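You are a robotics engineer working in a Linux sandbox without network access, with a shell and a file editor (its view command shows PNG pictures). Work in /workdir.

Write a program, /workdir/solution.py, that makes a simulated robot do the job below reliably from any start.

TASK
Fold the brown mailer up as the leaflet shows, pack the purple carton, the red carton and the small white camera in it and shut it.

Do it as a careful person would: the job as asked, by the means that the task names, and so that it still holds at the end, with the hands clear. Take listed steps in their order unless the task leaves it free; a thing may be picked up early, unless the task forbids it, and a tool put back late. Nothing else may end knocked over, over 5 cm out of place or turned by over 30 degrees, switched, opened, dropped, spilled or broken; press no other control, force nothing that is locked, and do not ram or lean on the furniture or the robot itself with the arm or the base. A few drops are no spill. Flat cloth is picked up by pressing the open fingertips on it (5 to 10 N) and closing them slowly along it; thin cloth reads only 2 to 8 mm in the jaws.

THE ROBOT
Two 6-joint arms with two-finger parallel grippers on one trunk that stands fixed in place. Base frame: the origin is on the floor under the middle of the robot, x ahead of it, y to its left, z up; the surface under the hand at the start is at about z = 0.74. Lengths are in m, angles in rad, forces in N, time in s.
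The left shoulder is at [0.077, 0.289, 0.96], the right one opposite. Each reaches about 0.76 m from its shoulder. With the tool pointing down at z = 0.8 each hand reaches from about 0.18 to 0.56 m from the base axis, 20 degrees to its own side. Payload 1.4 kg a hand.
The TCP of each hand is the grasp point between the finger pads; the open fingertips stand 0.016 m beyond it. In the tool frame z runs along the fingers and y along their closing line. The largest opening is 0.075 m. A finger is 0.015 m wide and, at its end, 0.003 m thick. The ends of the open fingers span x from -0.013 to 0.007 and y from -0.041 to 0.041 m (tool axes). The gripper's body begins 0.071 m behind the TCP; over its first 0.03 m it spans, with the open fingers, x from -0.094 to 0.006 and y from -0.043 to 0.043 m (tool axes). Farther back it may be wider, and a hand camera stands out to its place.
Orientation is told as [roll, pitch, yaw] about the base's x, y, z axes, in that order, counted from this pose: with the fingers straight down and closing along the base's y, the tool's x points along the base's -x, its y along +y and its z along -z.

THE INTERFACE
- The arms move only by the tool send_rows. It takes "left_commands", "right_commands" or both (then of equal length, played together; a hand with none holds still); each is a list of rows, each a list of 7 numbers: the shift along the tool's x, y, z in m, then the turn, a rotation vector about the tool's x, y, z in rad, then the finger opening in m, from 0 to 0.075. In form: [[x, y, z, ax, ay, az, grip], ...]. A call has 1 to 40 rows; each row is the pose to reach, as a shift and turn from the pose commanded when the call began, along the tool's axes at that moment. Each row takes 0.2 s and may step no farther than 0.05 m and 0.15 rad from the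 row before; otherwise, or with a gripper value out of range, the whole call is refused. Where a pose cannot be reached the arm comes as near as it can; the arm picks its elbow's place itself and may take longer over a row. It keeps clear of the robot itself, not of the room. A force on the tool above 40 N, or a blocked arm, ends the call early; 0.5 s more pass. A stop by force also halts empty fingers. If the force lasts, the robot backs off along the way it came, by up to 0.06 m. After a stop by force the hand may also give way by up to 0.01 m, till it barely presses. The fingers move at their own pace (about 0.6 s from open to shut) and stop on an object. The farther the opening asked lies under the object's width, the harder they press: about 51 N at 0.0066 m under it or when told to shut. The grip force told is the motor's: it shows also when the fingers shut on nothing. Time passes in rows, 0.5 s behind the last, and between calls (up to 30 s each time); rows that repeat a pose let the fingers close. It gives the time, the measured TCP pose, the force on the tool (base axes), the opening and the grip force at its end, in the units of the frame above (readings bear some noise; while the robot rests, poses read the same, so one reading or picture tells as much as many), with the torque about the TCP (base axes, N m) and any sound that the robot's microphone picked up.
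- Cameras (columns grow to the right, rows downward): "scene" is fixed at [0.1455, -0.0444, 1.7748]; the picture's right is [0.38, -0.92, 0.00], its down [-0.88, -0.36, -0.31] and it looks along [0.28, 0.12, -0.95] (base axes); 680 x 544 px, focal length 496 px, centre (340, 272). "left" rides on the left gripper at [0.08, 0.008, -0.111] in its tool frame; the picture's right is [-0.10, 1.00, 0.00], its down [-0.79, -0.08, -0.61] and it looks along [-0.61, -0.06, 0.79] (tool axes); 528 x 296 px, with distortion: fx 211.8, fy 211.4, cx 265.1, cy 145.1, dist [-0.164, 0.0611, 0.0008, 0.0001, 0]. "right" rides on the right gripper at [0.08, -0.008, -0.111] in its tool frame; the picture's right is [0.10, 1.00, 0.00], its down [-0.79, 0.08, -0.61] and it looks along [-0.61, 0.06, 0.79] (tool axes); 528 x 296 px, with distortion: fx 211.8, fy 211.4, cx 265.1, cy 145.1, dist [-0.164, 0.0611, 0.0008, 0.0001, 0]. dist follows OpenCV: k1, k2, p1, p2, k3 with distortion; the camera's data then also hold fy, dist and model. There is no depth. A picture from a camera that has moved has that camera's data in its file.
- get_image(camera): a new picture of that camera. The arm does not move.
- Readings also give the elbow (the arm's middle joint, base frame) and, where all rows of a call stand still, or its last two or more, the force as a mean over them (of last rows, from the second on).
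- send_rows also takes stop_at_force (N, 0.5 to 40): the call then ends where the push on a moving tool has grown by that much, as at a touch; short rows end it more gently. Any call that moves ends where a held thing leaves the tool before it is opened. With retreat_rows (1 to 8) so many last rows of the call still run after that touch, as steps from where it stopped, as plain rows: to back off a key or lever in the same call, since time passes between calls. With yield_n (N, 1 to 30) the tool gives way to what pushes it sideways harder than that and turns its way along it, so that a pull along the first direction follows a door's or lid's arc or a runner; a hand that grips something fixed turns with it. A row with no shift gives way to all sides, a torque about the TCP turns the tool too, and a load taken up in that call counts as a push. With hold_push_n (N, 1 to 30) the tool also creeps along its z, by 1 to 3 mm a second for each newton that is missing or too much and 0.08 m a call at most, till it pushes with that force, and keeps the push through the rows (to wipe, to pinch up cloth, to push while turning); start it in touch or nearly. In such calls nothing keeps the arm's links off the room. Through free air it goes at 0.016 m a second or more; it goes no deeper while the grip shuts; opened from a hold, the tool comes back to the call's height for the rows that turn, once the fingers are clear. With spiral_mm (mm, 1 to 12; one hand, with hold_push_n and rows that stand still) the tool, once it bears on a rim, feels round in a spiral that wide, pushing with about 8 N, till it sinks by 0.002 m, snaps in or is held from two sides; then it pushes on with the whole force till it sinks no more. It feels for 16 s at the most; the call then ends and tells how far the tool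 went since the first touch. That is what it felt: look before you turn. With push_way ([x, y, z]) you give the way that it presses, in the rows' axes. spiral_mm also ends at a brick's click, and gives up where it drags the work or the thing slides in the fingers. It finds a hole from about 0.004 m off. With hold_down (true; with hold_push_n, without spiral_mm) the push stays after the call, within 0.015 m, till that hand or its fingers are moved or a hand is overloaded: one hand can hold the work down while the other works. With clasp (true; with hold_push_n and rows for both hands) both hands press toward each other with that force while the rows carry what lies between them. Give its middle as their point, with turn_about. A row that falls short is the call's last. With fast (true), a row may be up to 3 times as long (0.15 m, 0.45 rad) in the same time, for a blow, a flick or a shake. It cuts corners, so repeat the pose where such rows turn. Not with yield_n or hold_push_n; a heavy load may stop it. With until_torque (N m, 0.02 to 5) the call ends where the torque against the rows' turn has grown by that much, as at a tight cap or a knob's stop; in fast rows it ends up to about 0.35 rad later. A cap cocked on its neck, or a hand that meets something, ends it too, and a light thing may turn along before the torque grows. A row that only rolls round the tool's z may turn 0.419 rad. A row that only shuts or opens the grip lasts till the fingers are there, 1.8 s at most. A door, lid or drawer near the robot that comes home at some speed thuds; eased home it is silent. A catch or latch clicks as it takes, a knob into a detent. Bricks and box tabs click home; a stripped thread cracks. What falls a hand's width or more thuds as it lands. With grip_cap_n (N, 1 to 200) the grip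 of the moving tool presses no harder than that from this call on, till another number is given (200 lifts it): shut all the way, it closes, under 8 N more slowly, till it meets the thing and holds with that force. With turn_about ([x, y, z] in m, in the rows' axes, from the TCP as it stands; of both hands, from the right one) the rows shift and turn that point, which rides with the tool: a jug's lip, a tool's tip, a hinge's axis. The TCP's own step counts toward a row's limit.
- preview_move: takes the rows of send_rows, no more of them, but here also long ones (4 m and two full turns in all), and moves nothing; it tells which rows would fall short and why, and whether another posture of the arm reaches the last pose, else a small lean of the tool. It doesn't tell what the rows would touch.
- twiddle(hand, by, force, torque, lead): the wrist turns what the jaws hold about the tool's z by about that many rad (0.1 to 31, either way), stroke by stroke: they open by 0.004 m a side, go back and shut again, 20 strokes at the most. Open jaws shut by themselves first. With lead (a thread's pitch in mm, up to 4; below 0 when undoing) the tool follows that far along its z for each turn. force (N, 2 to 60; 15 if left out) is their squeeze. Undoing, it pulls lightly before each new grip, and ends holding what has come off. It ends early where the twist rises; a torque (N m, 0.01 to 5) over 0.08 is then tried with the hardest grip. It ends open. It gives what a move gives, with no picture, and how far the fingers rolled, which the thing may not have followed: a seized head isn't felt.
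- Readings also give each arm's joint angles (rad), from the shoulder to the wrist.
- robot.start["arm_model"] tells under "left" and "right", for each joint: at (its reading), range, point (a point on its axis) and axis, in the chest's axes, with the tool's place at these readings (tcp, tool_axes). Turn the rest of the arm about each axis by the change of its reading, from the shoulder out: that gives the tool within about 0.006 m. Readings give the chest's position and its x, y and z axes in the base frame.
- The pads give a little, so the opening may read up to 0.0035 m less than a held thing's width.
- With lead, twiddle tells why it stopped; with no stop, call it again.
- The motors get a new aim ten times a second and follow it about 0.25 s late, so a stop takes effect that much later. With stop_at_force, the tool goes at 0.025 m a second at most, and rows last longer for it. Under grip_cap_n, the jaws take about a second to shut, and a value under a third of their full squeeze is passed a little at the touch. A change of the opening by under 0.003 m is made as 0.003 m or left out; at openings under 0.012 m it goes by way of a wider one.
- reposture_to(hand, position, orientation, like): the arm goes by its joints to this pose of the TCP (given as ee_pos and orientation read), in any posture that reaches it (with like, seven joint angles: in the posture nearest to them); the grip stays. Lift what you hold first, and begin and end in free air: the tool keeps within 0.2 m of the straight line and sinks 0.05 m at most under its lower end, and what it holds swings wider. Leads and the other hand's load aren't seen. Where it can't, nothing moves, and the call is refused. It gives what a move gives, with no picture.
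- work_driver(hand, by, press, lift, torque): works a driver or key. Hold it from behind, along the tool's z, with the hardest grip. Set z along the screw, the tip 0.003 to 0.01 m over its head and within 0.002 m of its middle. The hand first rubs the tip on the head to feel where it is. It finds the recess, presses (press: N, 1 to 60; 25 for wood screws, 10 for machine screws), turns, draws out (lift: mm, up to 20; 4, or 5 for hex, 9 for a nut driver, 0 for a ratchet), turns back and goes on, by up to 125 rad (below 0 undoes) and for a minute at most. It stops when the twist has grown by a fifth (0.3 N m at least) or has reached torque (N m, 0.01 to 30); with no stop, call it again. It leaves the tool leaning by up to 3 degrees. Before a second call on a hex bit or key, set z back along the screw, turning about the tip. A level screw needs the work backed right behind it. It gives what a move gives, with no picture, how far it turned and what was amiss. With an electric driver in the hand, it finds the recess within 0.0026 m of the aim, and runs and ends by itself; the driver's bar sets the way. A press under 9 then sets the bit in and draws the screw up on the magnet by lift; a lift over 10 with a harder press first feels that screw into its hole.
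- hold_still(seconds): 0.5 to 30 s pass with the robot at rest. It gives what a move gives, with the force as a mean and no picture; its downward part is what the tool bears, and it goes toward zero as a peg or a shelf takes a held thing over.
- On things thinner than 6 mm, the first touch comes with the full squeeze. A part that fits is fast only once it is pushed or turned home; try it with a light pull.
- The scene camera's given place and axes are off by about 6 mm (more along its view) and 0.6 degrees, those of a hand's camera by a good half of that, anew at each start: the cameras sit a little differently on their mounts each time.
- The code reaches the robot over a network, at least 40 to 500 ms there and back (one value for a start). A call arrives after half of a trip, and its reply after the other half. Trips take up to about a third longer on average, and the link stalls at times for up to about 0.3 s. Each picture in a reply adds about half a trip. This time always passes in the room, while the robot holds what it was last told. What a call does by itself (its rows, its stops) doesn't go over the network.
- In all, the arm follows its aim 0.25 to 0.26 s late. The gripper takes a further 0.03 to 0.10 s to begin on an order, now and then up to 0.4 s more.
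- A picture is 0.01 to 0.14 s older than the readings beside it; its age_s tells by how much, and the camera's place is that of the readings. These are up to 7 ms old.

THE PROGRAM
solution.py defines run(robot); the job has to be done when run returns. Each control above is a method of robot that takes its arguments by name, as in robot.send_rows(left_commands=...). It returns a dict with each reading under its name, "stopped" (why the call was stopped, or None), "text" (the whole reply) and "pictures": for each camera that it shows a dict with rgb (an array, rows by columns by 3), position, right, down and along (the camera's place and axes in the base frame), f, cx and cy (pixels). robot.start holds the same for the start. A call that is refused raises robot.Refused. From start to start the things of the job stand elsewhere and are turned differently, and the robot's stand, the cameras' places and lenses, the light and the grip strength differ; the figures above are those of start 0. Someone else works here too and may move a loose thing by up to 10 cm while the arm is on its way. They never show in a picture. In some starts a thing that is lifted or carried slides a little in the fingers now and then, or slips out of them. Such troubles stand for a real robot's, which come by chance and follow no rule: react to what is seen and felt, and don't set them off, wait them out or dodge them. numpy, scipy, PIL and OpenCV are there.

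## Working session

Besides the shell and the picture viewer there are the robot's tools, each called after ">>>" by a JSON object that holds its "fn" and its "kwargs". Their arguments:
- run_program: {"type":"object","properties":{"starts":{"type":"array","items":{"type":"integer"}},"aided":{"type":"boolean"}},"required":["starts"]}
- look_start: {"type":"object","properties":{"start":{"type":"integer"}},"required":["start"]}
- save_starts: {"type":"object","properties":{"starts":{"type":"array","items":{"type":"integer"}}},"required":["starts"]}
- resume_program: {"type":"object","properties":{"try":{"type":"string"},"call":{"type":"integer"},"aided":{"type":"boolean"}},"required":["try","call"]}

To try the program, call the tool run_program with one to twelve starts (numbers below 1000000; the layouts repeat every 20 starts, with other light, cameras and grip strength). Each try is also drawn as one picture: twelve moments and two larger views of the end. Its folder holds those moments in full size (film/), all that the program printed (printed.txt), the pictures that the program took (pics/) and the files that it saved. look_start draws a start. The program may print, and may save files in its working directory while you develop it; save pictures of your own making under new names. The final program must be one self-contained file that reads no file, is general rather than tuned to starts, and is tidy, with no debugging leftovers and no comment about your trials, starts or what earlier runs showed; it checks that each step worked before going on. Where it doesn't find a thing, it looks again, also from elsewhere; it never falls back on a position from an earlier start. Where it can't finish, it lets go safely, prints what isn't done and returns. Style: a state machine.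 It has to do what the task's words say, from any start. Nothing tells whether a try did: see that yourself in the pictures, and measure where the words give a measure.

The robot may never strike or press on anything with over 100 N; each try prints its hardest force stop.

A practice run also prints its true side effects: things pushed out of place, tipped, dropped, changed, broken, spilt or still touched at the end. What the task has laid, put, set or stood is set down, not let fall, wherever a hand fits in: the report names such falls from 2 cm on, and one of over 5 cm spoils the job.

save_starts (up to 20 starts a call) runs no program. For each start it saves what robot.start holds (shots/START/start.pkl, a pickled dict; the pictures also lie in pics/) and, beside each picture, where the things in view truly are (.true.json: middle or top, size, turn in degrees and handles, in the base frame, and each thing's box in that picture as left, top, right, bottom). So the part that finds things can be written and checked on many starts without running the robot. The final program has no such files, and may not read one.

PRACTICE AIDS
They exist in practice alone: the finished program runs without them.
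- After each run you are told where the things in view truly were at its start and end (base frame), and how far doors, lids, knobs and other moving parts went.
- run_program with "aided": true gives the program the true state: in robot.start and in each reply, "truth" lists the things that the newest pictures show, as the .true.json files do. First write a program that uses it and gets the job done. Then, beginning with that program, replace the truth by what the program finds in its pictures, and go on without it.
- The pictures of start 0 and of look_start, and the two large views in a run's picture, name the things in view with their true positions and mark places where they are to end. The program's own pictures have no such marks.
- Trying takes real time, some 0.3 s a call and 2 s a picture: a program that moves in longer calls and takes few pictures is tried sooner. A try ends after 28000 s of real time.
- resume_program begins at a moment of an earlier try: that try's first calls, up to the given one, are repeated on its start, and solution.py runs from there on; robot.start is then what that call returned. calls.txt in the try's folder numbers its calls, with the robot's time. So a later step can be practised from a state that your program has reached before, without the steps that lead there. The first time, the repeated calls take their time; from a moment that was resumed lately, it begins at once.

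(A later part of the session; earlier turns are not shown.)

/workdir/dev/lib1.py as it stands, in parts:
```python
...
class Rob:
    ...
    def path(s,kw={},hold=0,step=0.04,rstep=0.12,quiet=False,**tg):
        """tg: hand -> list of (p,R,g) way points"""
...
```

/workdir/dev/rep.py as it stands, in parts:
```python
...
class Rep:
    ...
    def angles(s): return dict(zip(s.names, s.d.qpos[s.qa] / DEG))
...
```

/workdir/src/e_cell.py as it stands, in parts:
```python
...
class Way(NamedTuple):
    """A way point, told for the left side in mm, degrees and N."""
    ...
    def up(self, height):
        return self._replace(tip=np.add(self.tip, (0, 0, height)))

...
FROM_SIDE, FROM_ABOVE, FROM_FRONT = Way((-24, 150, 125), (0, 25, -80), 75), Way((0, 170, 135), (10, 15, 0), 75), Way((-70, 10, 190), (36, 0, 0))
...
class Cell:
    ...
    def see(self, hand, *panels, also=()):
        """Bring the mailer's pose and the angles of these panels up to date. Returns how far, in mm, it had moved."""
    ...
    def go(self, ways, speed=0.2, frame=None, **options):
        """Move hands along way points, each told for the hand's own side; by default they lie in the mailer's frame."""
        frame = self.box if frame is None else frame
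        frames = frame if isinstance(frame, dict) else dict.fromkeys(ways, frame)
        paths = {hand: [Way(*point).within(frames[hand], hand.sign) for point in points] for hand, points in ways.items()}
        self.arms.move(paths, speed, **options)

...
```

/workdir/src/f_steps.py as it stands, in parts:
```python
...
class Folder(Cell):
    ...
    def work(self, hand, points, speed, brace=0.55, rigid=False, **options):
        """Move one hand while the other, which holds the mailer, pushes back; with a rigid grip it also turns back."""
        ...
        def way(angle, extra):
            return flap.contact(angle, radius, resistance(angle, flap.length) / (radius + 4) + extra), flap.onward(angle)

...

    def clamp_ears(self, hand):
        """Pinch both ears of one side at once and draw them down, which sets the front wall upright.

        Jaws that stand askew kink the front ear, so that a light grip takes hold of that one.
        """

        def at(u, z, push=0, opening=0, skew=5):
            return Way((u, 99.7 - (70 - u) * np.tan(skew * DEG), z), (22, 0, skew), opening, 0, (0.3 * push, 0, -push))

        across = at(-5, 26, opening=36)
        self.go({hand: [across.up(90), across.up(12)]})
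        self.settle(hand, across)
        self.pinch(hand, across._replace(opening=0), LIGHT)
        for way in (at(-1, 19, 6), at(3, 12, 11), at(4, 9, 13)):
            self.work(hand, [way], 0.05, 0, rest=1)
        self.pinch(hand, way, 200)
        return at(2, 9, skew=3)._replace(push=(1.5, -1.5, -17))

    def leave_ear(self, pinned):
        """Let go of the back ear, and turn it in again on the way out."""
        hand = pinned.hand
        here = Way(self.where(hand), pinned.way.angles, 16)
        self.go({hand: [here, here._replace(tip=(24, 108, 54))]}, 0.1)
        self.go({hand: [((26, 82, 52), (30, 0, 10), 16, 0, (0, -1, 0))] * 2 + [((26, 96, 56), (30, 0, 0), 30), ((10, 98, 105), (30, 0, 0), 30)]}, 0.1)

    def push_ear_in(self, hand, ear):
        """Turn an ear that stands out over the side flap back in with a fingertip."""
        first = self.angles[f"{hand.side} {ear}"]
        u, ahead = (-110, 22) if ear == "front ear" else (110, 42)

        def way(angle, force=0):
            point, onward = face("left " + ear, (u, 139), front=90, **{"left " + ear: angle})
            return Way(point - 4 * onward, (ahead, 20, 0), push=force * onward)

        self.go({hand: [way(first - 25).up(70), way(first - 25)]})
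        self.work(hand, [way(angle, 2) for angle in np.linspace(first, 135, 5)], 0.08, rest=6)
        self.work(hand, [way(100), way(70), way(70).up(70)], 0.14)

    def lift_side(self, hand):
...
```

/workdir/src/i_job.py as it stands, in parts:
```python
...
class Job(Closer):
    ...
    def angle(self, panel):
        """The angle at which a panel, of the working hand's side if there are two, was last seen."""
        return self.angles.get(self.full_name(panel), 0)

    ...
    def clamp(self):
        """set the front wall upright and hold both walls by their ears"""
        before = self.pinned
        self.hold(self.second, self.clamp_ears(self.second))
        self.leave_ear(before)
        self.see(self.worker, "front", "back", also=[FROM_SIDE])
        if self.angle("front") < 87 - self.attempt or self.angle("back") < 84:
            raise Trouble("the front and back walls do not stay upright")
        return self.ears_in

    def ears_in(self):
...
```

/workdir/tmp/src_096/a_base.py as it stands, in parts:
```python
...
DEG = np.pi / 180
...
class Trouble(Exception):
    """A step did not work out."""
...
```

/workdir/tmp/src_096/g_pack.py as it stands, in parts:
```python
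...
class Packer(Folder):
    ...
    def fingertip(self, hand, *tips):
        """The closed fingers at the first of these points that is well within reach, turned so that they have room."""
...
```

```bash
cd /workdir && cat src/e_cell.py && cat dev/dbg.py dev/go.py dev/mk.sh dev/e39.py dev/e41.py dev/c.sh
```

```text
# ---------------------------------------------------------------- the work place

def tool_axes(sign, ahead, inward, yaw, pitch=0):
    """Fingers turned by yaw about the vertical, tilted to point ahead and inward, then pitched on; mirrored if sign is -1."""
    return rot([0, -pitch * DEG, 0]) @ rot(np.array([-sign * inward, -ahead, 0]) * DEG) @ rot_z(sign * yaw * DEG) @ DOWN


class Way(NamedTuple):
    """A way point, told for the left side in mm, degrees and N."""

    tip: Sequence                   # the middle between the fingertips, or the end of one finger's pad
    angles: Sequence                # ahead, inward, yaw and, if given, pitch
    opening: float = 0
    finger: int = 0                 # 1 or -1: which finger the tip is
    push: Sequence = (0, 0, 0)
    grip: float = None              # the opening asked for, where the jaws are to squeeze
    twist: Sequence = (0, 0, 0)     # torque about the tip, in N mm

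    def up(self, height):
        return self._replace(tip=np.add(self.tip, (0, 0, height)))

    def back(self, length):
        return self._replace(tip=self.tip - tool_axes(1, *self.angles)[:, 2] * length)

    def within(self, frame, sign):
        """Tool pose, opening and wrench in the base frame."""
        axes = tool_axes(sign, *self.angles)
        lever = axes @ [0, sign * self.finger * self.opening / 2, 16] * MM
        point, force, twist = np.array([self.tip, self.push, self.twist], float) * [1, sign, 1]
        wrench = np.array([force, np.cross(lever, force) + sign * twist * MM]) @ frame[:3, :3].T
        return frame @ pose(point * MM - lever, axes), (self.opening if self.grip is None else self.grip) * MM, wrench.ravel()


class Pin(NamedTuple):
    """How a hand holds the mailer."""

    hand: Hand
    way: Way
    frame: np.ndarray


ROOM = on_table(0, 0, 0)
LOOK = Way((-55, 150, 135), (4, 12, 0), 75)
FROM_SIDE, FROM_ABOVE, FROM_FRONT = Way((-24, 150, 125), (0, 25, -80), 75), Way((0, 170, 135), (10, 15, 0), 75), Way((-70, 10, 190), (36, 0, 0))
OVERVIEWS = [Way((330, 130, 200), (0, 0, 0), 75), Way((400, 150, 200), (15, 5, 0), 75), Way((300, 220, 200), (0, 10, -30), 75)]
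SURVEY = [Way(tip, angles, 75) for tip, angles in [
    ((-20, 130, 150), (0, 0, 0)), ((40, 130, 65), (0, 20, -70)), ((40, 120, 75), (0, 42, -70)),
    ((0, 130, 70), (11, 4, 40)), ((-40, 110, 90), (13, 15, -20))]] + [LOOK]


class Cell:
    """The robot, the mailer and what is known of them."""

    def __init__(self, robot):
        self.arms = Arms(robot)
        self.left, self.right = self.arms.hands["left"], self.arms.hands["right"]
        self.both = (self.left, self.right)
        self.worker = self.left     # the hand that works while the other holds the mailer
        self.pinned = None
        self.box = None             # the pose of the mailer's bottom
        self.lane = None            # y of the middle of the free strip of table that it lies on
        self.angles = {}            # of its creases, in degrees
        self.creased = set()        # the hands whose side has been rolled over at least once

    def other(self, hand):
        return self.right if hand is self.left else self.left

    def sight(self):
        """Each hand's sighting of the flat blank, if it has one: its view, the camera's place over the blank and how sure that is."""
        sightings = []
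        for hand in self.both:
            view = self.arms.look(hand.side)
            place, spread, count = fit_to_blank(view, self.box) if self.box is not None else (None, None, 0)
            if count < 150:
                anew = fit_to_blank(view, search_blank(view)[0])
                place, spread, count = anew if anew[2] > 1.1 * count else (place, spread, count)
            if count > 90:
                sightings.append((view, place, spread))
        return sightings

    def see(self, hand, *panels, also=()):
        """Bring the mailer's pose and the angles of these panels up to date. Returns how far, in mm, it had moved."""
        before, pictures = self.box, []
        for number, way in enumerate([LOOK, *also, FROM_ABOVE, FROM_SIDE]):
            self.go({hand: [way]})
            pictures.append(Evidence(self.arms.look(hand.side)))
            box, angles, quality = fit_mailer(pictures, self.box, self.angles, panels, 12)
            if quality < 0.19 or apart(box, self.box) > 20:
                box, angles, quality = max((box, angles, quality), fit_mailer(pictures, self.box, self.angles, panels, 108), key=lambda fit: fit[2])
            if quality > 0.15:
                if number >= len(also):
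                    break
                self.box = box
        else:
            raise Trouble("the mailer cannot be made out")
        moved = apart(before, box)
        self.box, self.angles = before @ nudge(gap(before, box) * np.clip(moved / 6, 0.5, 1)), angles
        if number:
            self.go({hand: [LOOK]})
        return moved

    def go(self, ways, speed=0.2, frame=None, **options):
        """Move hands along way points, each told for the hand's own side; by default they lie in the mailer's frame."""
        frame = self.box if frame is None else frame
        frames = frame if isinstance(frame, dict) else dict.fromkeys(ways, frame)
        paths = {hand: [Way(*point).within(frames[hand], hand.sign) for point in points] for hand, points in ways.items()}
        self.arms.move(paths, speed, **options)

    def settle(self, hand, way, frame=None):
        self.arms.settle(hand, way.within(self.box if frame is None else frame, hand.sign))

    def pinch(self, hand, way, force, frame=None):
        """Shut the jaws at a way point with this force, and wait till they stand still."""
        for _ in range(4):
            before = hand.width
            self.go({hand: [way]}, 0.06, frame, grip_cap_n=force, rest=1)
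            if hand.width < 0.004 or before - hand.width < 0.001:
                break

    def reaches(self, hand, way, frame=None):
        return hand.reaches(way.within(self.box if frame is None else frame, hand.sign)[0])

    def back_off(self, hand, opening=None):
        """Draw a hand out of wherever it is, backwards if it can. Unless an opening is given, the jaws let go first."""
        self.arms.anchor(hand)
        here = hand.pose
        opening = min(hand.width + 0.016, 0.075) if opening is None else opening
        rise = max(TABLE + 0.125 - here[2, 3], 0.02)
        for upward in (0, 1, 4):
            way = unit(upward * UP - here[:3, 2])
            clear = pose(way * rise / max(way[2], 0.5)) @ here
            if hand.reaches(clear):
                break
        self.arms.move({hand: [(target, opening, np.zeros(6)) for target in (here, here, clear)]}, 0.1)


# ---------------------------------------------------------------- development only
import builtins, pickle, sys
np.set_printoptions(precision=4, suppress=True, linewidth=200)
_LOG = open('out.txt', 'w')
def print(*a): builtins.print(*a, file=_LOG, flush=True)
RESUME = None; STOP = None; FROM = None; VIEWS = ((200, 35),); SETUP = dict(box=(.402, .002, 0)); QUIET = False; TRACE = True; LAYOUT = None; HOOK = None
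class Counted:
    def __init__(s, robot): s._r = robot; s.n = 0; s.start = robot.start; s.Refused = robot.Refused
    def __getattr__(s, k):
        f = getattr(s._r, k)
        def call(**a):
            s.n += 1; r = f(**a)
            if r.get('stopped') or any('out of reach' in k for k in r): print('   ** STOP', s.n, str(r.get('stopped') or [r[k] for k in r if 'out of reach' in k])[:110])
            if r.get('heard'): print('   heard', r['heard'])
            return r
        return call
def I(v): return '[' + ' '.join('%.0f' % x for x in v) + ']'
def short(n): return n.replace('brown mailer ', '').replace('left ', 'l').replace('right ', 'r').replace('front ear', 'FE').replace('back ear', 'BE').replace('wall top', 'T').replace(' wall', '').replace('lid wing', 'W').replace(' ', '')
_fit = fit_mailer
def fit_mailer(pictures, box, angles, sought, reach):
    r = _fit(pictures, box, angles, sought, reach)
    if not reach: print('  see flap', I([r[1][n] for n in sought]), 'q%.2f' % r[2])
    return r
class Dev(Job):
    looks = []; state = ''
    def __init__(s, robot):
        s.rep = type(robot).__name__ == 'Rep'; s.tr = {}; s.tbox = None; s.at = None; s.old = {}; s.tag = ('sight', ()); s.moves = []
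        if not s.rep: robot = Counted(robot)
        if RESUME and not s.rep: robot.start = dict(robot.start, **RESUME['start']); robot.n = RESUME['n']
        super().__init__(robot); s.robot = robot
        if not s.rep: s.arms.look = lambda cam: s.shoot(s.arms.hands[cam], *s.tag)
        if RESUME and not s.rep:
            H = s.arms.hands; s.at = RESUME['name']; s.__dict__.update(RESUME['cell']); w = RESUME['who']
            for h in s.both: h.__dict__.update(RESUME[h.side])
            s.worker, s.first, s.second = (H.get(w[k]) for k in ('worker', 'first', 'second')); s.waiting = THINGS[3 - w['waiting']:]; s.arms.clicks = w['clicks']; s.locked = {H[k] for k in w.get('locked', [k for k in H if s.angles.get(k + ' outer', 0) > 85])}; s.creased = {H[k] for k in w.get('creased', [h.side for h in s.locked])}
            s.pinned = w['pinned'] and Pin(H[w['pinned'][0]], Way(*w['pinned'][1]), w['pinned'][2]); s.held = w['held'] and Way(*w['held']); s.failed = w['failed'] and getattr(s, w['failed'])
    def ck(s, name):
        plain = lambda v: isinstance(v, (np.ndarray, dict, float, int, str, type(None)))
        who = dict({k: getattr(s, k) and getattr(s, k).side for k in ('worker', 'first', 'second')}, waiting=len(s.waiting), clicks=s.arms.clicks, locked=[h.side for h in s.locked], creased=[h.side for h in s.creased], held=s.held and tuple(s.held),
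                   failed=s.failed and s.failed.__name__, pinned=s.pinned and (s.pinned.hand.side, tuple(s.pinned.way), s.pinned.frame))
        st = dict(name=name, n=s.robot.n, who=who, start={k: v for k, v in {**s.robot.start, **s.arms.reply}.items() if k not in ('pictures', 'text')}, cell={k: v for k, v in s.__dict__.items() if plain(v) and k not in ('at', 'rep')})
        for h in s.both: st[h.side] = {k: v for k, v in h.__dict__.items() if plain(v)}
        pickle.dump(st, open(f'ck_{name}.pkl', 'wb')); print('CK', name, s.robot.n, 't=%.0f' % s.arms.reply['t'])
    def truebox(s): m = s.tr['brown mailer']; return on_table(*m['centre'][:2], (m['yaw'] + 90) * DEG)
    def seen(s): return s.box0 @ inverse(s.tbox) @ s.truebox()
    def news(s):
        if s.rep: return s.robot.report()
        for t in s.arms.reply.get('truth') or []: s.tr[t['name'].replace('brown mailer ', '')] = t
        now = {short(k): '%.0f' % t['now'] for k, t in s.tr.items() if 'now' in t}; m = s.tr.get('brown mailer'); out = []
            if abs(float(v) - float(s.old.get(k, 0))) >= 2: out.append(f'{k}={v}'); s.old[k] = v
        for k, t in s.tr.items():
            if (k == 'brown mailer' or k in [x.name for x in THINGS]) and 'yaw' in t:
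                p = np.r_[np.array(t['centre']) * 1000, t['yaw'], t.get('tilt') or 0]; d = p - s.old.setdefault('@' + k, p)
                if np.abs(d).max() >= 3:
                    s.old['@' + k] = p; out.append(('box' if t is m else k.split()[-2][:3] + k.split()[-1][:3] if ' ' in k else k) + '+' + I(d))
        return ' '.join(out)
    def tab(s, h):
        T = s.tr
        if s.rep or h.side + ' wall top' not in T: return ''
        t, i, o = (T[h.side + ' ' + n]['now'] for n in ('wall top', 'inner wall', 'outer wall')); return 'T%.1f v%.1f' % (t, 103.5 + 71 * np.cos(o * DEG) + 7 * np.cos((o + t) * DEG) + 71.5 * np.cos((o + t + i) * DEG))
    def go(s, ways, speed=0.2, frame=None, **opts):
        f = sys._getframe(1)
        while f.f_code.co_name in ('work', 'go', 'press', 'hold'): f = f.f_back
        try: return Job.go(s, ways, speed, frame, **opts)
        finally:
            who = f.f_code.co_name; news = s.news(); h = next(iter(ways)); w = Way(*ways[h][-1]); fr = frame[h] if isinstance(frame, dict) else s.box if frame is None else frame
            if who not in ('see', 'find', 'locate', 'survey') or news:
                err = carry(inverse(fr) @ h.pose, [0, h.sign * w.finger * h.width / 2, .016]) / MM * [1, h.sign, 1] - w.tip
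                print('   ', who, getattr(s.robot, 'n', 0), h.side[0] + I(w.tip), 'e' + I(err), 'w%.1f F%.0f' % (h.width / MM, h.force[2]), s.tab(h) if who == 'lock_side' else '', news)
    def shoot(s, hand, tag, names=()):
        r = s.robot.get_image(camera=hand.side); T = {t['name'].replace('brown mailer ', ''): t for t in r.get('truth') or []}; s.tr.update(T)
        plain = lambda h: {k: (v.copy() if isinstance(v, np.ndarray) else v) for k, v in h.__dict__.items() if k != 'chain'}
        s.looks.append(dict(n=s.robot.n, cam=hand.side, tag=tag, state=s.state, names=names, hands={h.side: plain(h) for h in s.both}, truth=dict(s.tr), seen=list(T), box=s.box, angles=dict(s.angles), box0=getattr(s, 'box0', None), tbox=s.tbox))
        pickle.dump((s.robot.start['arm_model'], s.looks), open('looks.pkl', 'wb'))
        return View(r['pictures'][hand.side], hand)
    def tangle(s, n):
        if s.rep: return 90 if s.state == 'clamp' else s.robot.angles()[n]
        for k, t in s.tr.items():
            if k.replace(' lid wing', ' wing').replace(' wall', '').replace(' flap', '').replace(' strip', '') == n: return t['now']
        return 0
    def see(s, hand, *names, also=()):
        if s.rep:
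            s.go({hand: [LOOK, *also, LOOK]}); B = s.robot.base(); s.box = on_table(B[0, 3], B[1, 3], rotvec(B[:3, :3])[2])
            for n in names: s.angles[n] = s.tangle(n)
            return 0
        s.tag = ('see', names); n = len(s.looks)
        try: moved = Job.see(s, hand, *names, also=also)
        finally: s.tag = ('sight', ())
        more = '+%d' % (len(s.looks) - n - 1 - len(also)) * (len(s.looks) - n > 1 + len(also))
        if s.tbox is not None: print('  see' + more, ' '.join('%s:%.0f/%.0f' % (short(n), s.angles[n], s.tangle(n)) for n in names), 'm%.0f' % moved, I(gap(s.seen(), s.box)[[0, 1, 5]] * [1000, 1000, 57.3]), '#', s.news())
        else: print('  see' + more, ' '.join('%s:%.0f' % (short(n), s.angles[n]) for n in names), 'm%.0f' % moved)
        return moved
    def glance(s, hand, thing, near=None):
        if s.rep: b = s.robot.d.body(thing.name); return on_table(*b.xpos[:2], rotvec(b.xmat.reshape(3, 3))[2]), 1
        s.tag = ('find', (thing.name,)); p, q = Job.glance(s, hand, thing, near); s.tag = ('sight', ()); t = s.tr.get(thing.name); e = ''
        if t and p is not None and s.tbox is not None: e = 'e' + I(gap(s.box0 @ inverse(s.tbox) @ on_table(*t['centre'][:2], ((t['yaw'] + 180) % 180 - 90) * DEG), p)[[0, 1, 5]] * [1000, 1000, 57.3])
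        print('  glance', thing.name[:3], 'q%d' % (100 * q), p is not None and I(s.on_mailer(hand, p)), e); return p, q
    def step(s, state):
        name = s.state = state.__name__; tag = f'{name}_{s.worker.side[0]}{len(s.waiting) if name in ("pick", "place", "count_in") or name == "recover" and len(s.waiting) < 3 else ""}{"-%d" % s.attempt if s.attempt else ""}'
        if s.rep:
            print('--', tag, s.robot.report())
            if name == 'locate': s.box = s.bench = s.robot.base(); s.lane = s.box[1, 3]; return s.hold_flat
            if name == 'make_room': return s.back_ear
        else: s.ck(tag)
        if STOP and tag.startswith(STOP): raise StopIteration
        if name == 'hold_flat' and 'brown mailer' in s.tr and not s.rep: s.tbox = s.truebox(); s.box0 = s.box; print('  belief', I(gap(s.tbox, s.box)[[0, 1, 5]] * [1000, 1000, 57.3]), 'bench', I([*s.bench[:2, 3] / MM, rotvec(s.bench[:3, :3])[2] / DEG]))
        if HOOK: state = HOOK(s, tag, state) or state
        return Job.step(s, state)
def run(robot):
    c = Dev(robot); state = c.locate
    if c.at:
        state = getattr(c, c.state)
        for h in c.both:
            if not h.push.any(): c.arms.anchor(h, h.command)
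    if FROM:
        c.box = c.robot.base(); c.lane = c.box[1, 3]; c.first, c.second = c.both; c.angles = {n: a for n, a in c.robot.angles().items() if a}; c.go({h: [LOOK] for h in c.both}); state = getattr(c, FROM)
    try: c.run(state); builtins.print('END', c.state)
    except StopIteration: pass
    except Exception: import traceback; print('TROUBLE', traceback.format_exc()); builtins.print('BUG', traceback.format_exc()[-250:])
#!/bin/bash
# dev/mk.sh [-r RUNNUMBER CHECKPOINT] EXP...
cd /workdir; R=""
if [ "$1" = -r ]; then R=$(python3 -c "
import pickle,base64,glob,sys,zlib
f=glob.glob('runs/$2*/ck_$3.pkl')[0]; b=open(f,'rb').read()
print('import base64,zlib; RESUME=pickle.loads(zlib.decompress(base64.b64decode(%r)))'%base64.b64encode(zlib.compress(b)).decode()); print('resume try',f.split('/')[1],'call',pickle.loads(b)['n'],file=sys.stderr)"); shift 3; fi
(cat src/[a-y]_*.py dev/dbg.py; echo "$R"; cat $(for e in "$@"; do echo dev/$e.py; done)) > solution.py; python3 -m py_compile solution.py
STOP='move_out'
def HOOK(s, tag, state):
    hand = s.second; S = hand.side
    def A():
        s.news(); return '%.0f/%.0f/%.0f' % (s.tangle('front'), s.tangle(S + ' front ear'), s.tangle(S + ' back ear'))
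    for tilt, shift, sk, z0 in [(22, 0, 5, 26), (22, -2.5, 5, 26), (16, -1, 5, 26), (16, -3.5, 5, 26), (27, -2, 5, 26), (22, 0, 8, 26), (22, -2.5, 8, 26), (22, 2.5, 5, 26), (22, -5, 5, 26), (22, 0, 5, 26)]:
        def at(u, z, push=0, opening=0, skew=sk):
            return Way((u + shift, 99.7 - (70 - u) * np.tan(skew * DEG), z), (tilt, 0, skew), opening, 0, (0.3 * push, 0, -push))
        across = at(-5, z0, opening=36)
        try:
            s.see(hand)
            s.go({hand: [across.up(90), across.up(12)]}); s.settle(hand, across); s.pinch(hand, across._replace(opening=0), LIGHT); a = A(); p = s.where(hand)
            for way in (at(-1, 19, 6), at(3, 12, 11), at(4, 9, 13)): s.work(hand, [way], 0.05, 0, rest=1)
            b = A(); q = s.where(hand); s.pinch(hand, way, 200); held = at(2, 9, skew=sk - 2)._replace(push=(1.5, -1.5, -17)); s.go({hand: [held]}, 0.06, rest=15)
            print('X', tilt, shift, sk, '|', a, I(p), '|', b, I(q), '|', A(), I(s.where(hand)), 'w%.1f' % (hand.width / MM))
            s.go({hand: [held._replace(push=(0, 0, 0)), held._replace(push=(0, 0, 0), opening=30), across.up(60)]}, 0.1)
        except Trouble as t: print('X', tilt, shift, t); s.back_off(hand)
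    raise StopIteration
#!/bin/bash
cd /workdir; for r in "$@"; do for f in runs/$r*/out.txt; do d=$(dirname $f); awk '/^CK clamp/{s=$2;t=""} s&&/pinch.* [0-9]+ [lr]\[-[0-9] 9[0-9] 2[0-9]\]/{match($0,/e\[[^]]*\] w[0-9.]+/); p=substr($0,RSTART+1,RLENGTH-1)} s&&/pinch|clamp_ears/{for(i=1;i<=NF;i++) if ($i ~ /^([lr][FB]E|front|back)=/) t=t " " $i} s&&/clamp_ears/{match($0,/e\[[^]]*\] w[0-9.]+/); q=substr($0,RSTART+1,RLENGTH-1)} s&&/see.* front:/{print s,p,q,t,"=>",$2,$3,$5,$6,$7; s=""}' $f | sed "s/^clamp_/${d:5:3}_${d##*start} /"; done; done
```

```bash
cd /workdir && cat src/b_arms.py
```

```text
# ---------------------------------------------------------------- arms

FRICTION = np.array([0.005, 0.014, 0.010, 0.008, 0.008, 0.009])     # a motor trails its command by this
PLAY = np.array([0.0026, 0.0005, 0.0007, 0.0019, 0.0024, 0.0017])   # and the joint its motor by this
STIFFNESS = np.array([80, 80, 80, 10, 10, 10]) / 1.1                # of the joints, in N m per rad
CAMERA_ARM = np.array([*product((72, 102), (-20, 20), (-136, -106)), *product((0, 25, 50), (-12, 12), (-140, -125))]) * MM


def off_shelf(tool):
    """How far a hand's camera is from the shelf that the arms stand on."""
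    x, _, z = carry(tool, CAMERA_ARM).T
    return np.hypot(np.maximum(x - 0.17, 0), np.maximum(z - 0.855, 0)).min()


class Step(NamedTuple):
    """One row of a move."""

    command: np.ndarray
    aim: np.ndarray
    heading: np.ndarray
    grip: float
    push: np.ndarray
    leg: int            # the way point that it leads to


class Hand:
    """One arm, with what is known of the errors in its readings and of its friction."""

    def __init__(self, side, start):
        self.side, self.sign = side, SIDES[side]
        self.chain = Chain(start["arm_model"][side], np.array([0, 0, 0.96]))
        self.offset = np.zeros(6)       # true joint angles less their readings
        self.mount = np.zeros(6)        # error of the camera's given place
        self.heading = np.zeros(6)      # the way each joint last moved
        self.trim = np.zeros(6)         # what is added to the command of joints that have stuck short
        self.grip = 0.075
        self.push = np.zeros(6)         # the force and torque that the tool is told to exert
        self.read(start)
        self.command, self.aim = self.told, self.joints

    def read(self, reply):
        self.told = read_pose(reply, self.side)
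        self.joints = np.array(reply[self.side + "_joint angles"])[JOINTS]
        self.force = np.array(reply[self.side + "_ft_force"])
        self.width = reply[self.side + "_grip_width"]

    def restart(self):
        """The command is now where the hand stands."""
        self.command, self.aim, self.heading, self.push = self.told, self.joints, np.zeros(6), np.zeros(6)

    def bend(self, joints, heading):
        """What play, and the hand's weight on the wrist, add to the motors' angles."""
        frames = self.chain.links(joints)
        weight_at = 0.55 * carry(frames[4], self.chain.points[5]) + 0.45 * carry(frames[5] @ self.chain.tool, [-0.03, 0, -0.1])
        lever = weight_at - carry(frames[3], self.chain.points[3])
        torque = np.cross(lever, [0, 0, -15.0]) @ frames[3, :3, :3] @ self.chain.axes[3]
        return np.array([0, 0, 0, 0.011 * torque, 0, 0]) - PLAY * heading

    def true(self, joints, heading):
        return self.chain.forward(joints + self.bend(joints, heading) + self.offset)

    @property
    def pose(self):
        return self.true(self.joints, self.heading)

    @property
    def goal(self):
        return self.true(self.aim, self.heading)

    def reaches(self, target):
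        q = self.chain.solve(target, self.aim)
        return q is not None and self.chain.margin(q - self.offset) > 0.08 and q[2] > 0.48      # the elbow is not yet straight

    def plan(self, targets):
        """Joint aims and commands for way points; a command leads its aim by the friction and the push."""
        heading, steps = self.heading, []
        before = self.aim + self.bend(self.aim, heading) + self.offset
        for target, opening, push, leg in targets:
            q = self.chain.solve(target, before)
            if q is None or self.chain.margin(q - self.offset) < 0.04:
                raise Trouble(f"the {self.side} hand cannot reach {target[:3, 3].round(3)}")
            heading = np.clip(heading + (q - before) / 0.002, -1, 1)
            aim, before = q - self.offset - self.bend(q, heading), q
            give = self.chain.jacobian(q)[1].T @ push / STIFFNESS
            for share in np.linspace(1, 0, 21):
                command = self.chain.forward(aim + FRICTION * heading + self.trim + share * give)
                if off_shelf(command) > 0.003:
                    break
            steps.append(Step(command, aim, heading, opening, push, leg))
        return steps


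class Arms:
    """Moves the hands along true poses in the base frame."""

    def __init__(self, robot):
        self.robot = robot
        self.hands = {side: Hand(side, robot.start) for side in SIDES}
        self.reply = robot.start
        self.clicks = 0

    def take(self, reply):
        self.reply = reply
        self.clicks += str(reply.get("heard")).count("click")
        for hand in self.hands.values():
            hand.read(reply)
        return reply

    def anchor(self, hand, command=None):
        """Make the commanded pose a known one: the one given, or else where the hand stands."""
        if command is None:
            hand.restart()
        else:
            hand.command = command
        angles = Rotation.from_matrix(hand.command[:3, :3] @ DOWN).as_euler("xyz")
        try:
            self.take(self.robot.reposture_to(hand=hand.side, position=hand.command[:3, 3].tolist(), orientation=angles.tolist(),
                                              like=np.insert(hand.joints, 2, 0).tolist()))
        except self.robot.Refused:
            hand.restart()

    @staticmethod
    def rows(paths, speed):
        """For each hand, the true pose, opening, push and way point number of every row."""
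        last = {hand: (hand.goal, hand.grip, hand.push) for hand in paths}
        rows = {hand: [] for hand in paths}
        for leg in range(max(len(path) for path in paths.values())):
            ends = {hand: path[min(leg, len(path) - 1)] for hand, path in paths.items()}
            spans = {hand: gap(last[hand][0], ends[hand][0]) for hand in paths}
            count = max(max(np.linalg.norm(span[:3]) / (0.2 * speed), np.linalg.norm(span[3:]) / min(0.13, 1.5 * speed))
                        for span in spans.values())
            count = max(count, *(np.linalg.norm(ends[hand][2] - last[hand][2]) / 4 for hand in paths))
            count = max(1, int(np.ceil(count - 0.02)))
            for hand, span in spans.items():
                (start, opening, push), end = last[hand], ends[hand]
                rows[hand] += [(start @ nudge(span * f), opening + f * (end[1] - opening), push + f * (end[2] - push), leg)
                               for f in np.arange(1, count + 1) / count]
            last = ends
        return rows

    def move(self, paths, speed=0.2, rest=0, carrying=False, **options):
        """paths: hand -> list of (pose, opening, push). A move that is stopped is taken up again, unless that recurs."""
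        bumps = 0
        for _ in range(5):
            pressing = {hand: [(hand.goal, hand.grip, hand.push)] for hand in self.hands.values() if hand.push.any()}
            plans = self.within_limits({hand: hand.plan(rows) for hand, rows in self.rows(paths, speed).items()})
            stopped, leg = self.play({hand: plan + plan[-1:] * rest for hand, plan in plans.items()}, options)
            if not stopped:
                return
            if "left the tool" not in stopped:      # card that gives way in the jaws is taken for a loss
                bumps += 1
            elif carrying:
                raise Trouble("a thing has slipped out of the fingers")
            if bumps > 1:
                break
            paths = {**pressing, **{hand: path[min(leg, len(path) - 1):] for hand, path in paths.items()}}
        raise Trouble(f"a move was {stopped}")

    def play(self, plans, options):
        """Send the rows. Returns why they were stopped, if they were, and on the way to which way point."""
        for first in range(0, len(next(iter(plans.values()))), 40):
            parts = {hand: plan[first:first + 40] for hand, plan in plans.items()}
            commands = {hand.side + "_commands": [[*gap(hand.command, step.command).tolist(), float(np.clip(step.grip, 0, 0.075))]
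                                                  for step in part] for hand, part in parts.items()}
            reply = self.take(self.robot.send_rows(**commands, **options))
            short = next((f"cut short at {reply[key]}" for key in reply if "out of reach" in key), None)
            stopped = reply["stopped"] or short
            row = re.search(r"row (\d+)", stopped or "")
            for hand, part in parts.items():
                done = [Step(hand.command, hand.aim, hand.heading, hand.grip, hand.push, part[0].leg), *part]
                index = min(int(row[1]), len(part)) if row else len(part)
                hand.command, hand.aim, hand.heading, hand.grip, hand.push, _ = done[index - (stopped is short is not None)]
            if reply["stopped"]:
                for hand in self.hands.values():
                    self.anchor(hand)
            elif short:
                for hand in plans:
                    self.anchor(hand, hand.command)
            if stopped:
                return stopped, done[index].leg
        return None, None

    def settle(self, hand, target):
        """Bring a hand in free air to a pose, opening and push more closely than the joints' friction lets one move."""
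        self.move({hand: [target]}, 0.06)
        for _ in range(3):
            if np.linalg.norm(gap(hand.pose, target[0])[:3]) < 0.002:
                break
            short = hand.aim - hand.joints
            hand.aim, hand.trim = hand.joints, np.where(short * hand.heading > 0, hand.trim + short, 0)
            self.move({hand: [target]}, 0.06)
        hand.trim = np.zeros(6)

    def look(self, camera):
        return View(self.robot.get_image(camera=camera)["pictures"][camera], self.hands.get(camera))

    @staticmethod
    def within_limits(plans):
        """Split the rows that step farther than a row may."""
        result = {hand: [] for hand in plans}
        before = {hand: hand.command for hand in plans}
        for steps in zip(*plans.values()):
            spans = [gap(before[hand], step.command) for hand, step in zip(plans, steps)]
            count = 1 + int(max(max(np.linalg.norm(s[:3]) / 0.049, np.linalg.norm(s[3:]) / 0.148) for s in spans))
            for hand, step, span in zip(plans, steps, spans):
                result[hand] += [step._replace(command=before[hand] @ nudge(span * (i + 1) / count)) for i in range(count)]
                before[hand] = step.command
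        return result
```

```bash
cd /workdir && python3 - <<'EOF'
import sys
sys.path.insert(0,'dev'); from ed import *
f='src/f_steps.py'
sub(f,'''    def clamp_ears(self, hand):
        """Pinch both ears of one side at once and draw them down, which sets the front wall upright.
''','''    def clamp_ears(self, hand, shift):
        """Pinch both ears of one side at once, this far behind the gap between them, and draw them down to set the front wall upright.
''')
sub(f,'''Way((u, 99.7 - (70 - u) * np.tan(skew * DEG), z), (22, 0, skew)''','''Way((u + shift, 99.7 - (70 - u) * np.tan(skew * DEG), z), (22, 0, skew)''')
sub(f,'''        """Turn an ear that stands out over the side flap back in with a fingertip."""
        first = self.angles[f"{hand.side} {ear}"]
''','''        """Turn an ear that stands out over the side flap back in with a fingertip. The walls are eased, so that its edge clears the crease."""
        holder, hold, frame = self.pinned
        eased = hold._replace(push=np.multiply(hold.push, (1, 1, 0.2)), twist=np.multiply(hold.twist, 0.2)).up(3)
        first = self.angles[f"{hand.side} {ear}"]
''')
sub(f,'''        self.work(hand, [way(angle, 2) for angle in np.linspace(first, 135, 5)], 0.08, rest=6)
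        self.work(hand, [way(100), way(70), way(70).up(70)], 0.14)
''','''        self.go({hand: [way(angle, 2) for angle in np.linspace(first, 135, 5)], holder: [eased]}, 0.08, {hand: self.box, holder: frame}, rest=6)
        self.work(hand, [way(100), way(70), way(70).up(70)], 0.14)
''')
f='src/i_job.py'
sub(f,'''        self.hold(self.second, self.clamp_ears(self.second))
        self.leave_ear(before)
        self.see(self.worker, "front", "back", also=[FROM_SIDE])
        if self.angle("front") < 87 - self.attempt or self.angle("back") < 84:
            raise Trouble("the front and back walls do not stay upright")
        return self.ears_in
''','''        self.hold(self.second, self.clamp_ears(self.second, self.clamp_shift))
        self.leave_ear(before)
        self.see(self.worker, "front", "back", also=[FROM_SIDE])
        self.check_walls(87 - self.attempt)
        return self.ears_in

    def check_walls(self, front):
        """See that the front wall stands at this angle or more, and the back wall too; else the next clamp favours the other ear."""
        for wall, least, shift in (("back", 84, 2.5), ("front", front, -2.5)):
            if self.angle(wall) < least:
                self.clamp_shift = float(np.clip(self.clamp_shift + shift, -6, 4))
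                raise Slip(f"the ear of the {wall} wall is not held")
''')
EOF
grep -n "class Trouble" -A4 src/a_base.py; grep -n "Trouble" src/[cdgh]*.py | head -20
```

```text
21:class Trouble(Exception):
22-    """A step did not work out."""
23-
24-
25-# ---------------------------------------------------------------- geometry
src/g_pack.py:118:        raise Trouble("a thing lies out of reach")
src/g_pack.py:141:            raise Trouble(f"the {thing.name} is not to be seen")
src/h_lid.py:22:            raise Trouble(f"the {hand.side} wall is not between the fingers")
```

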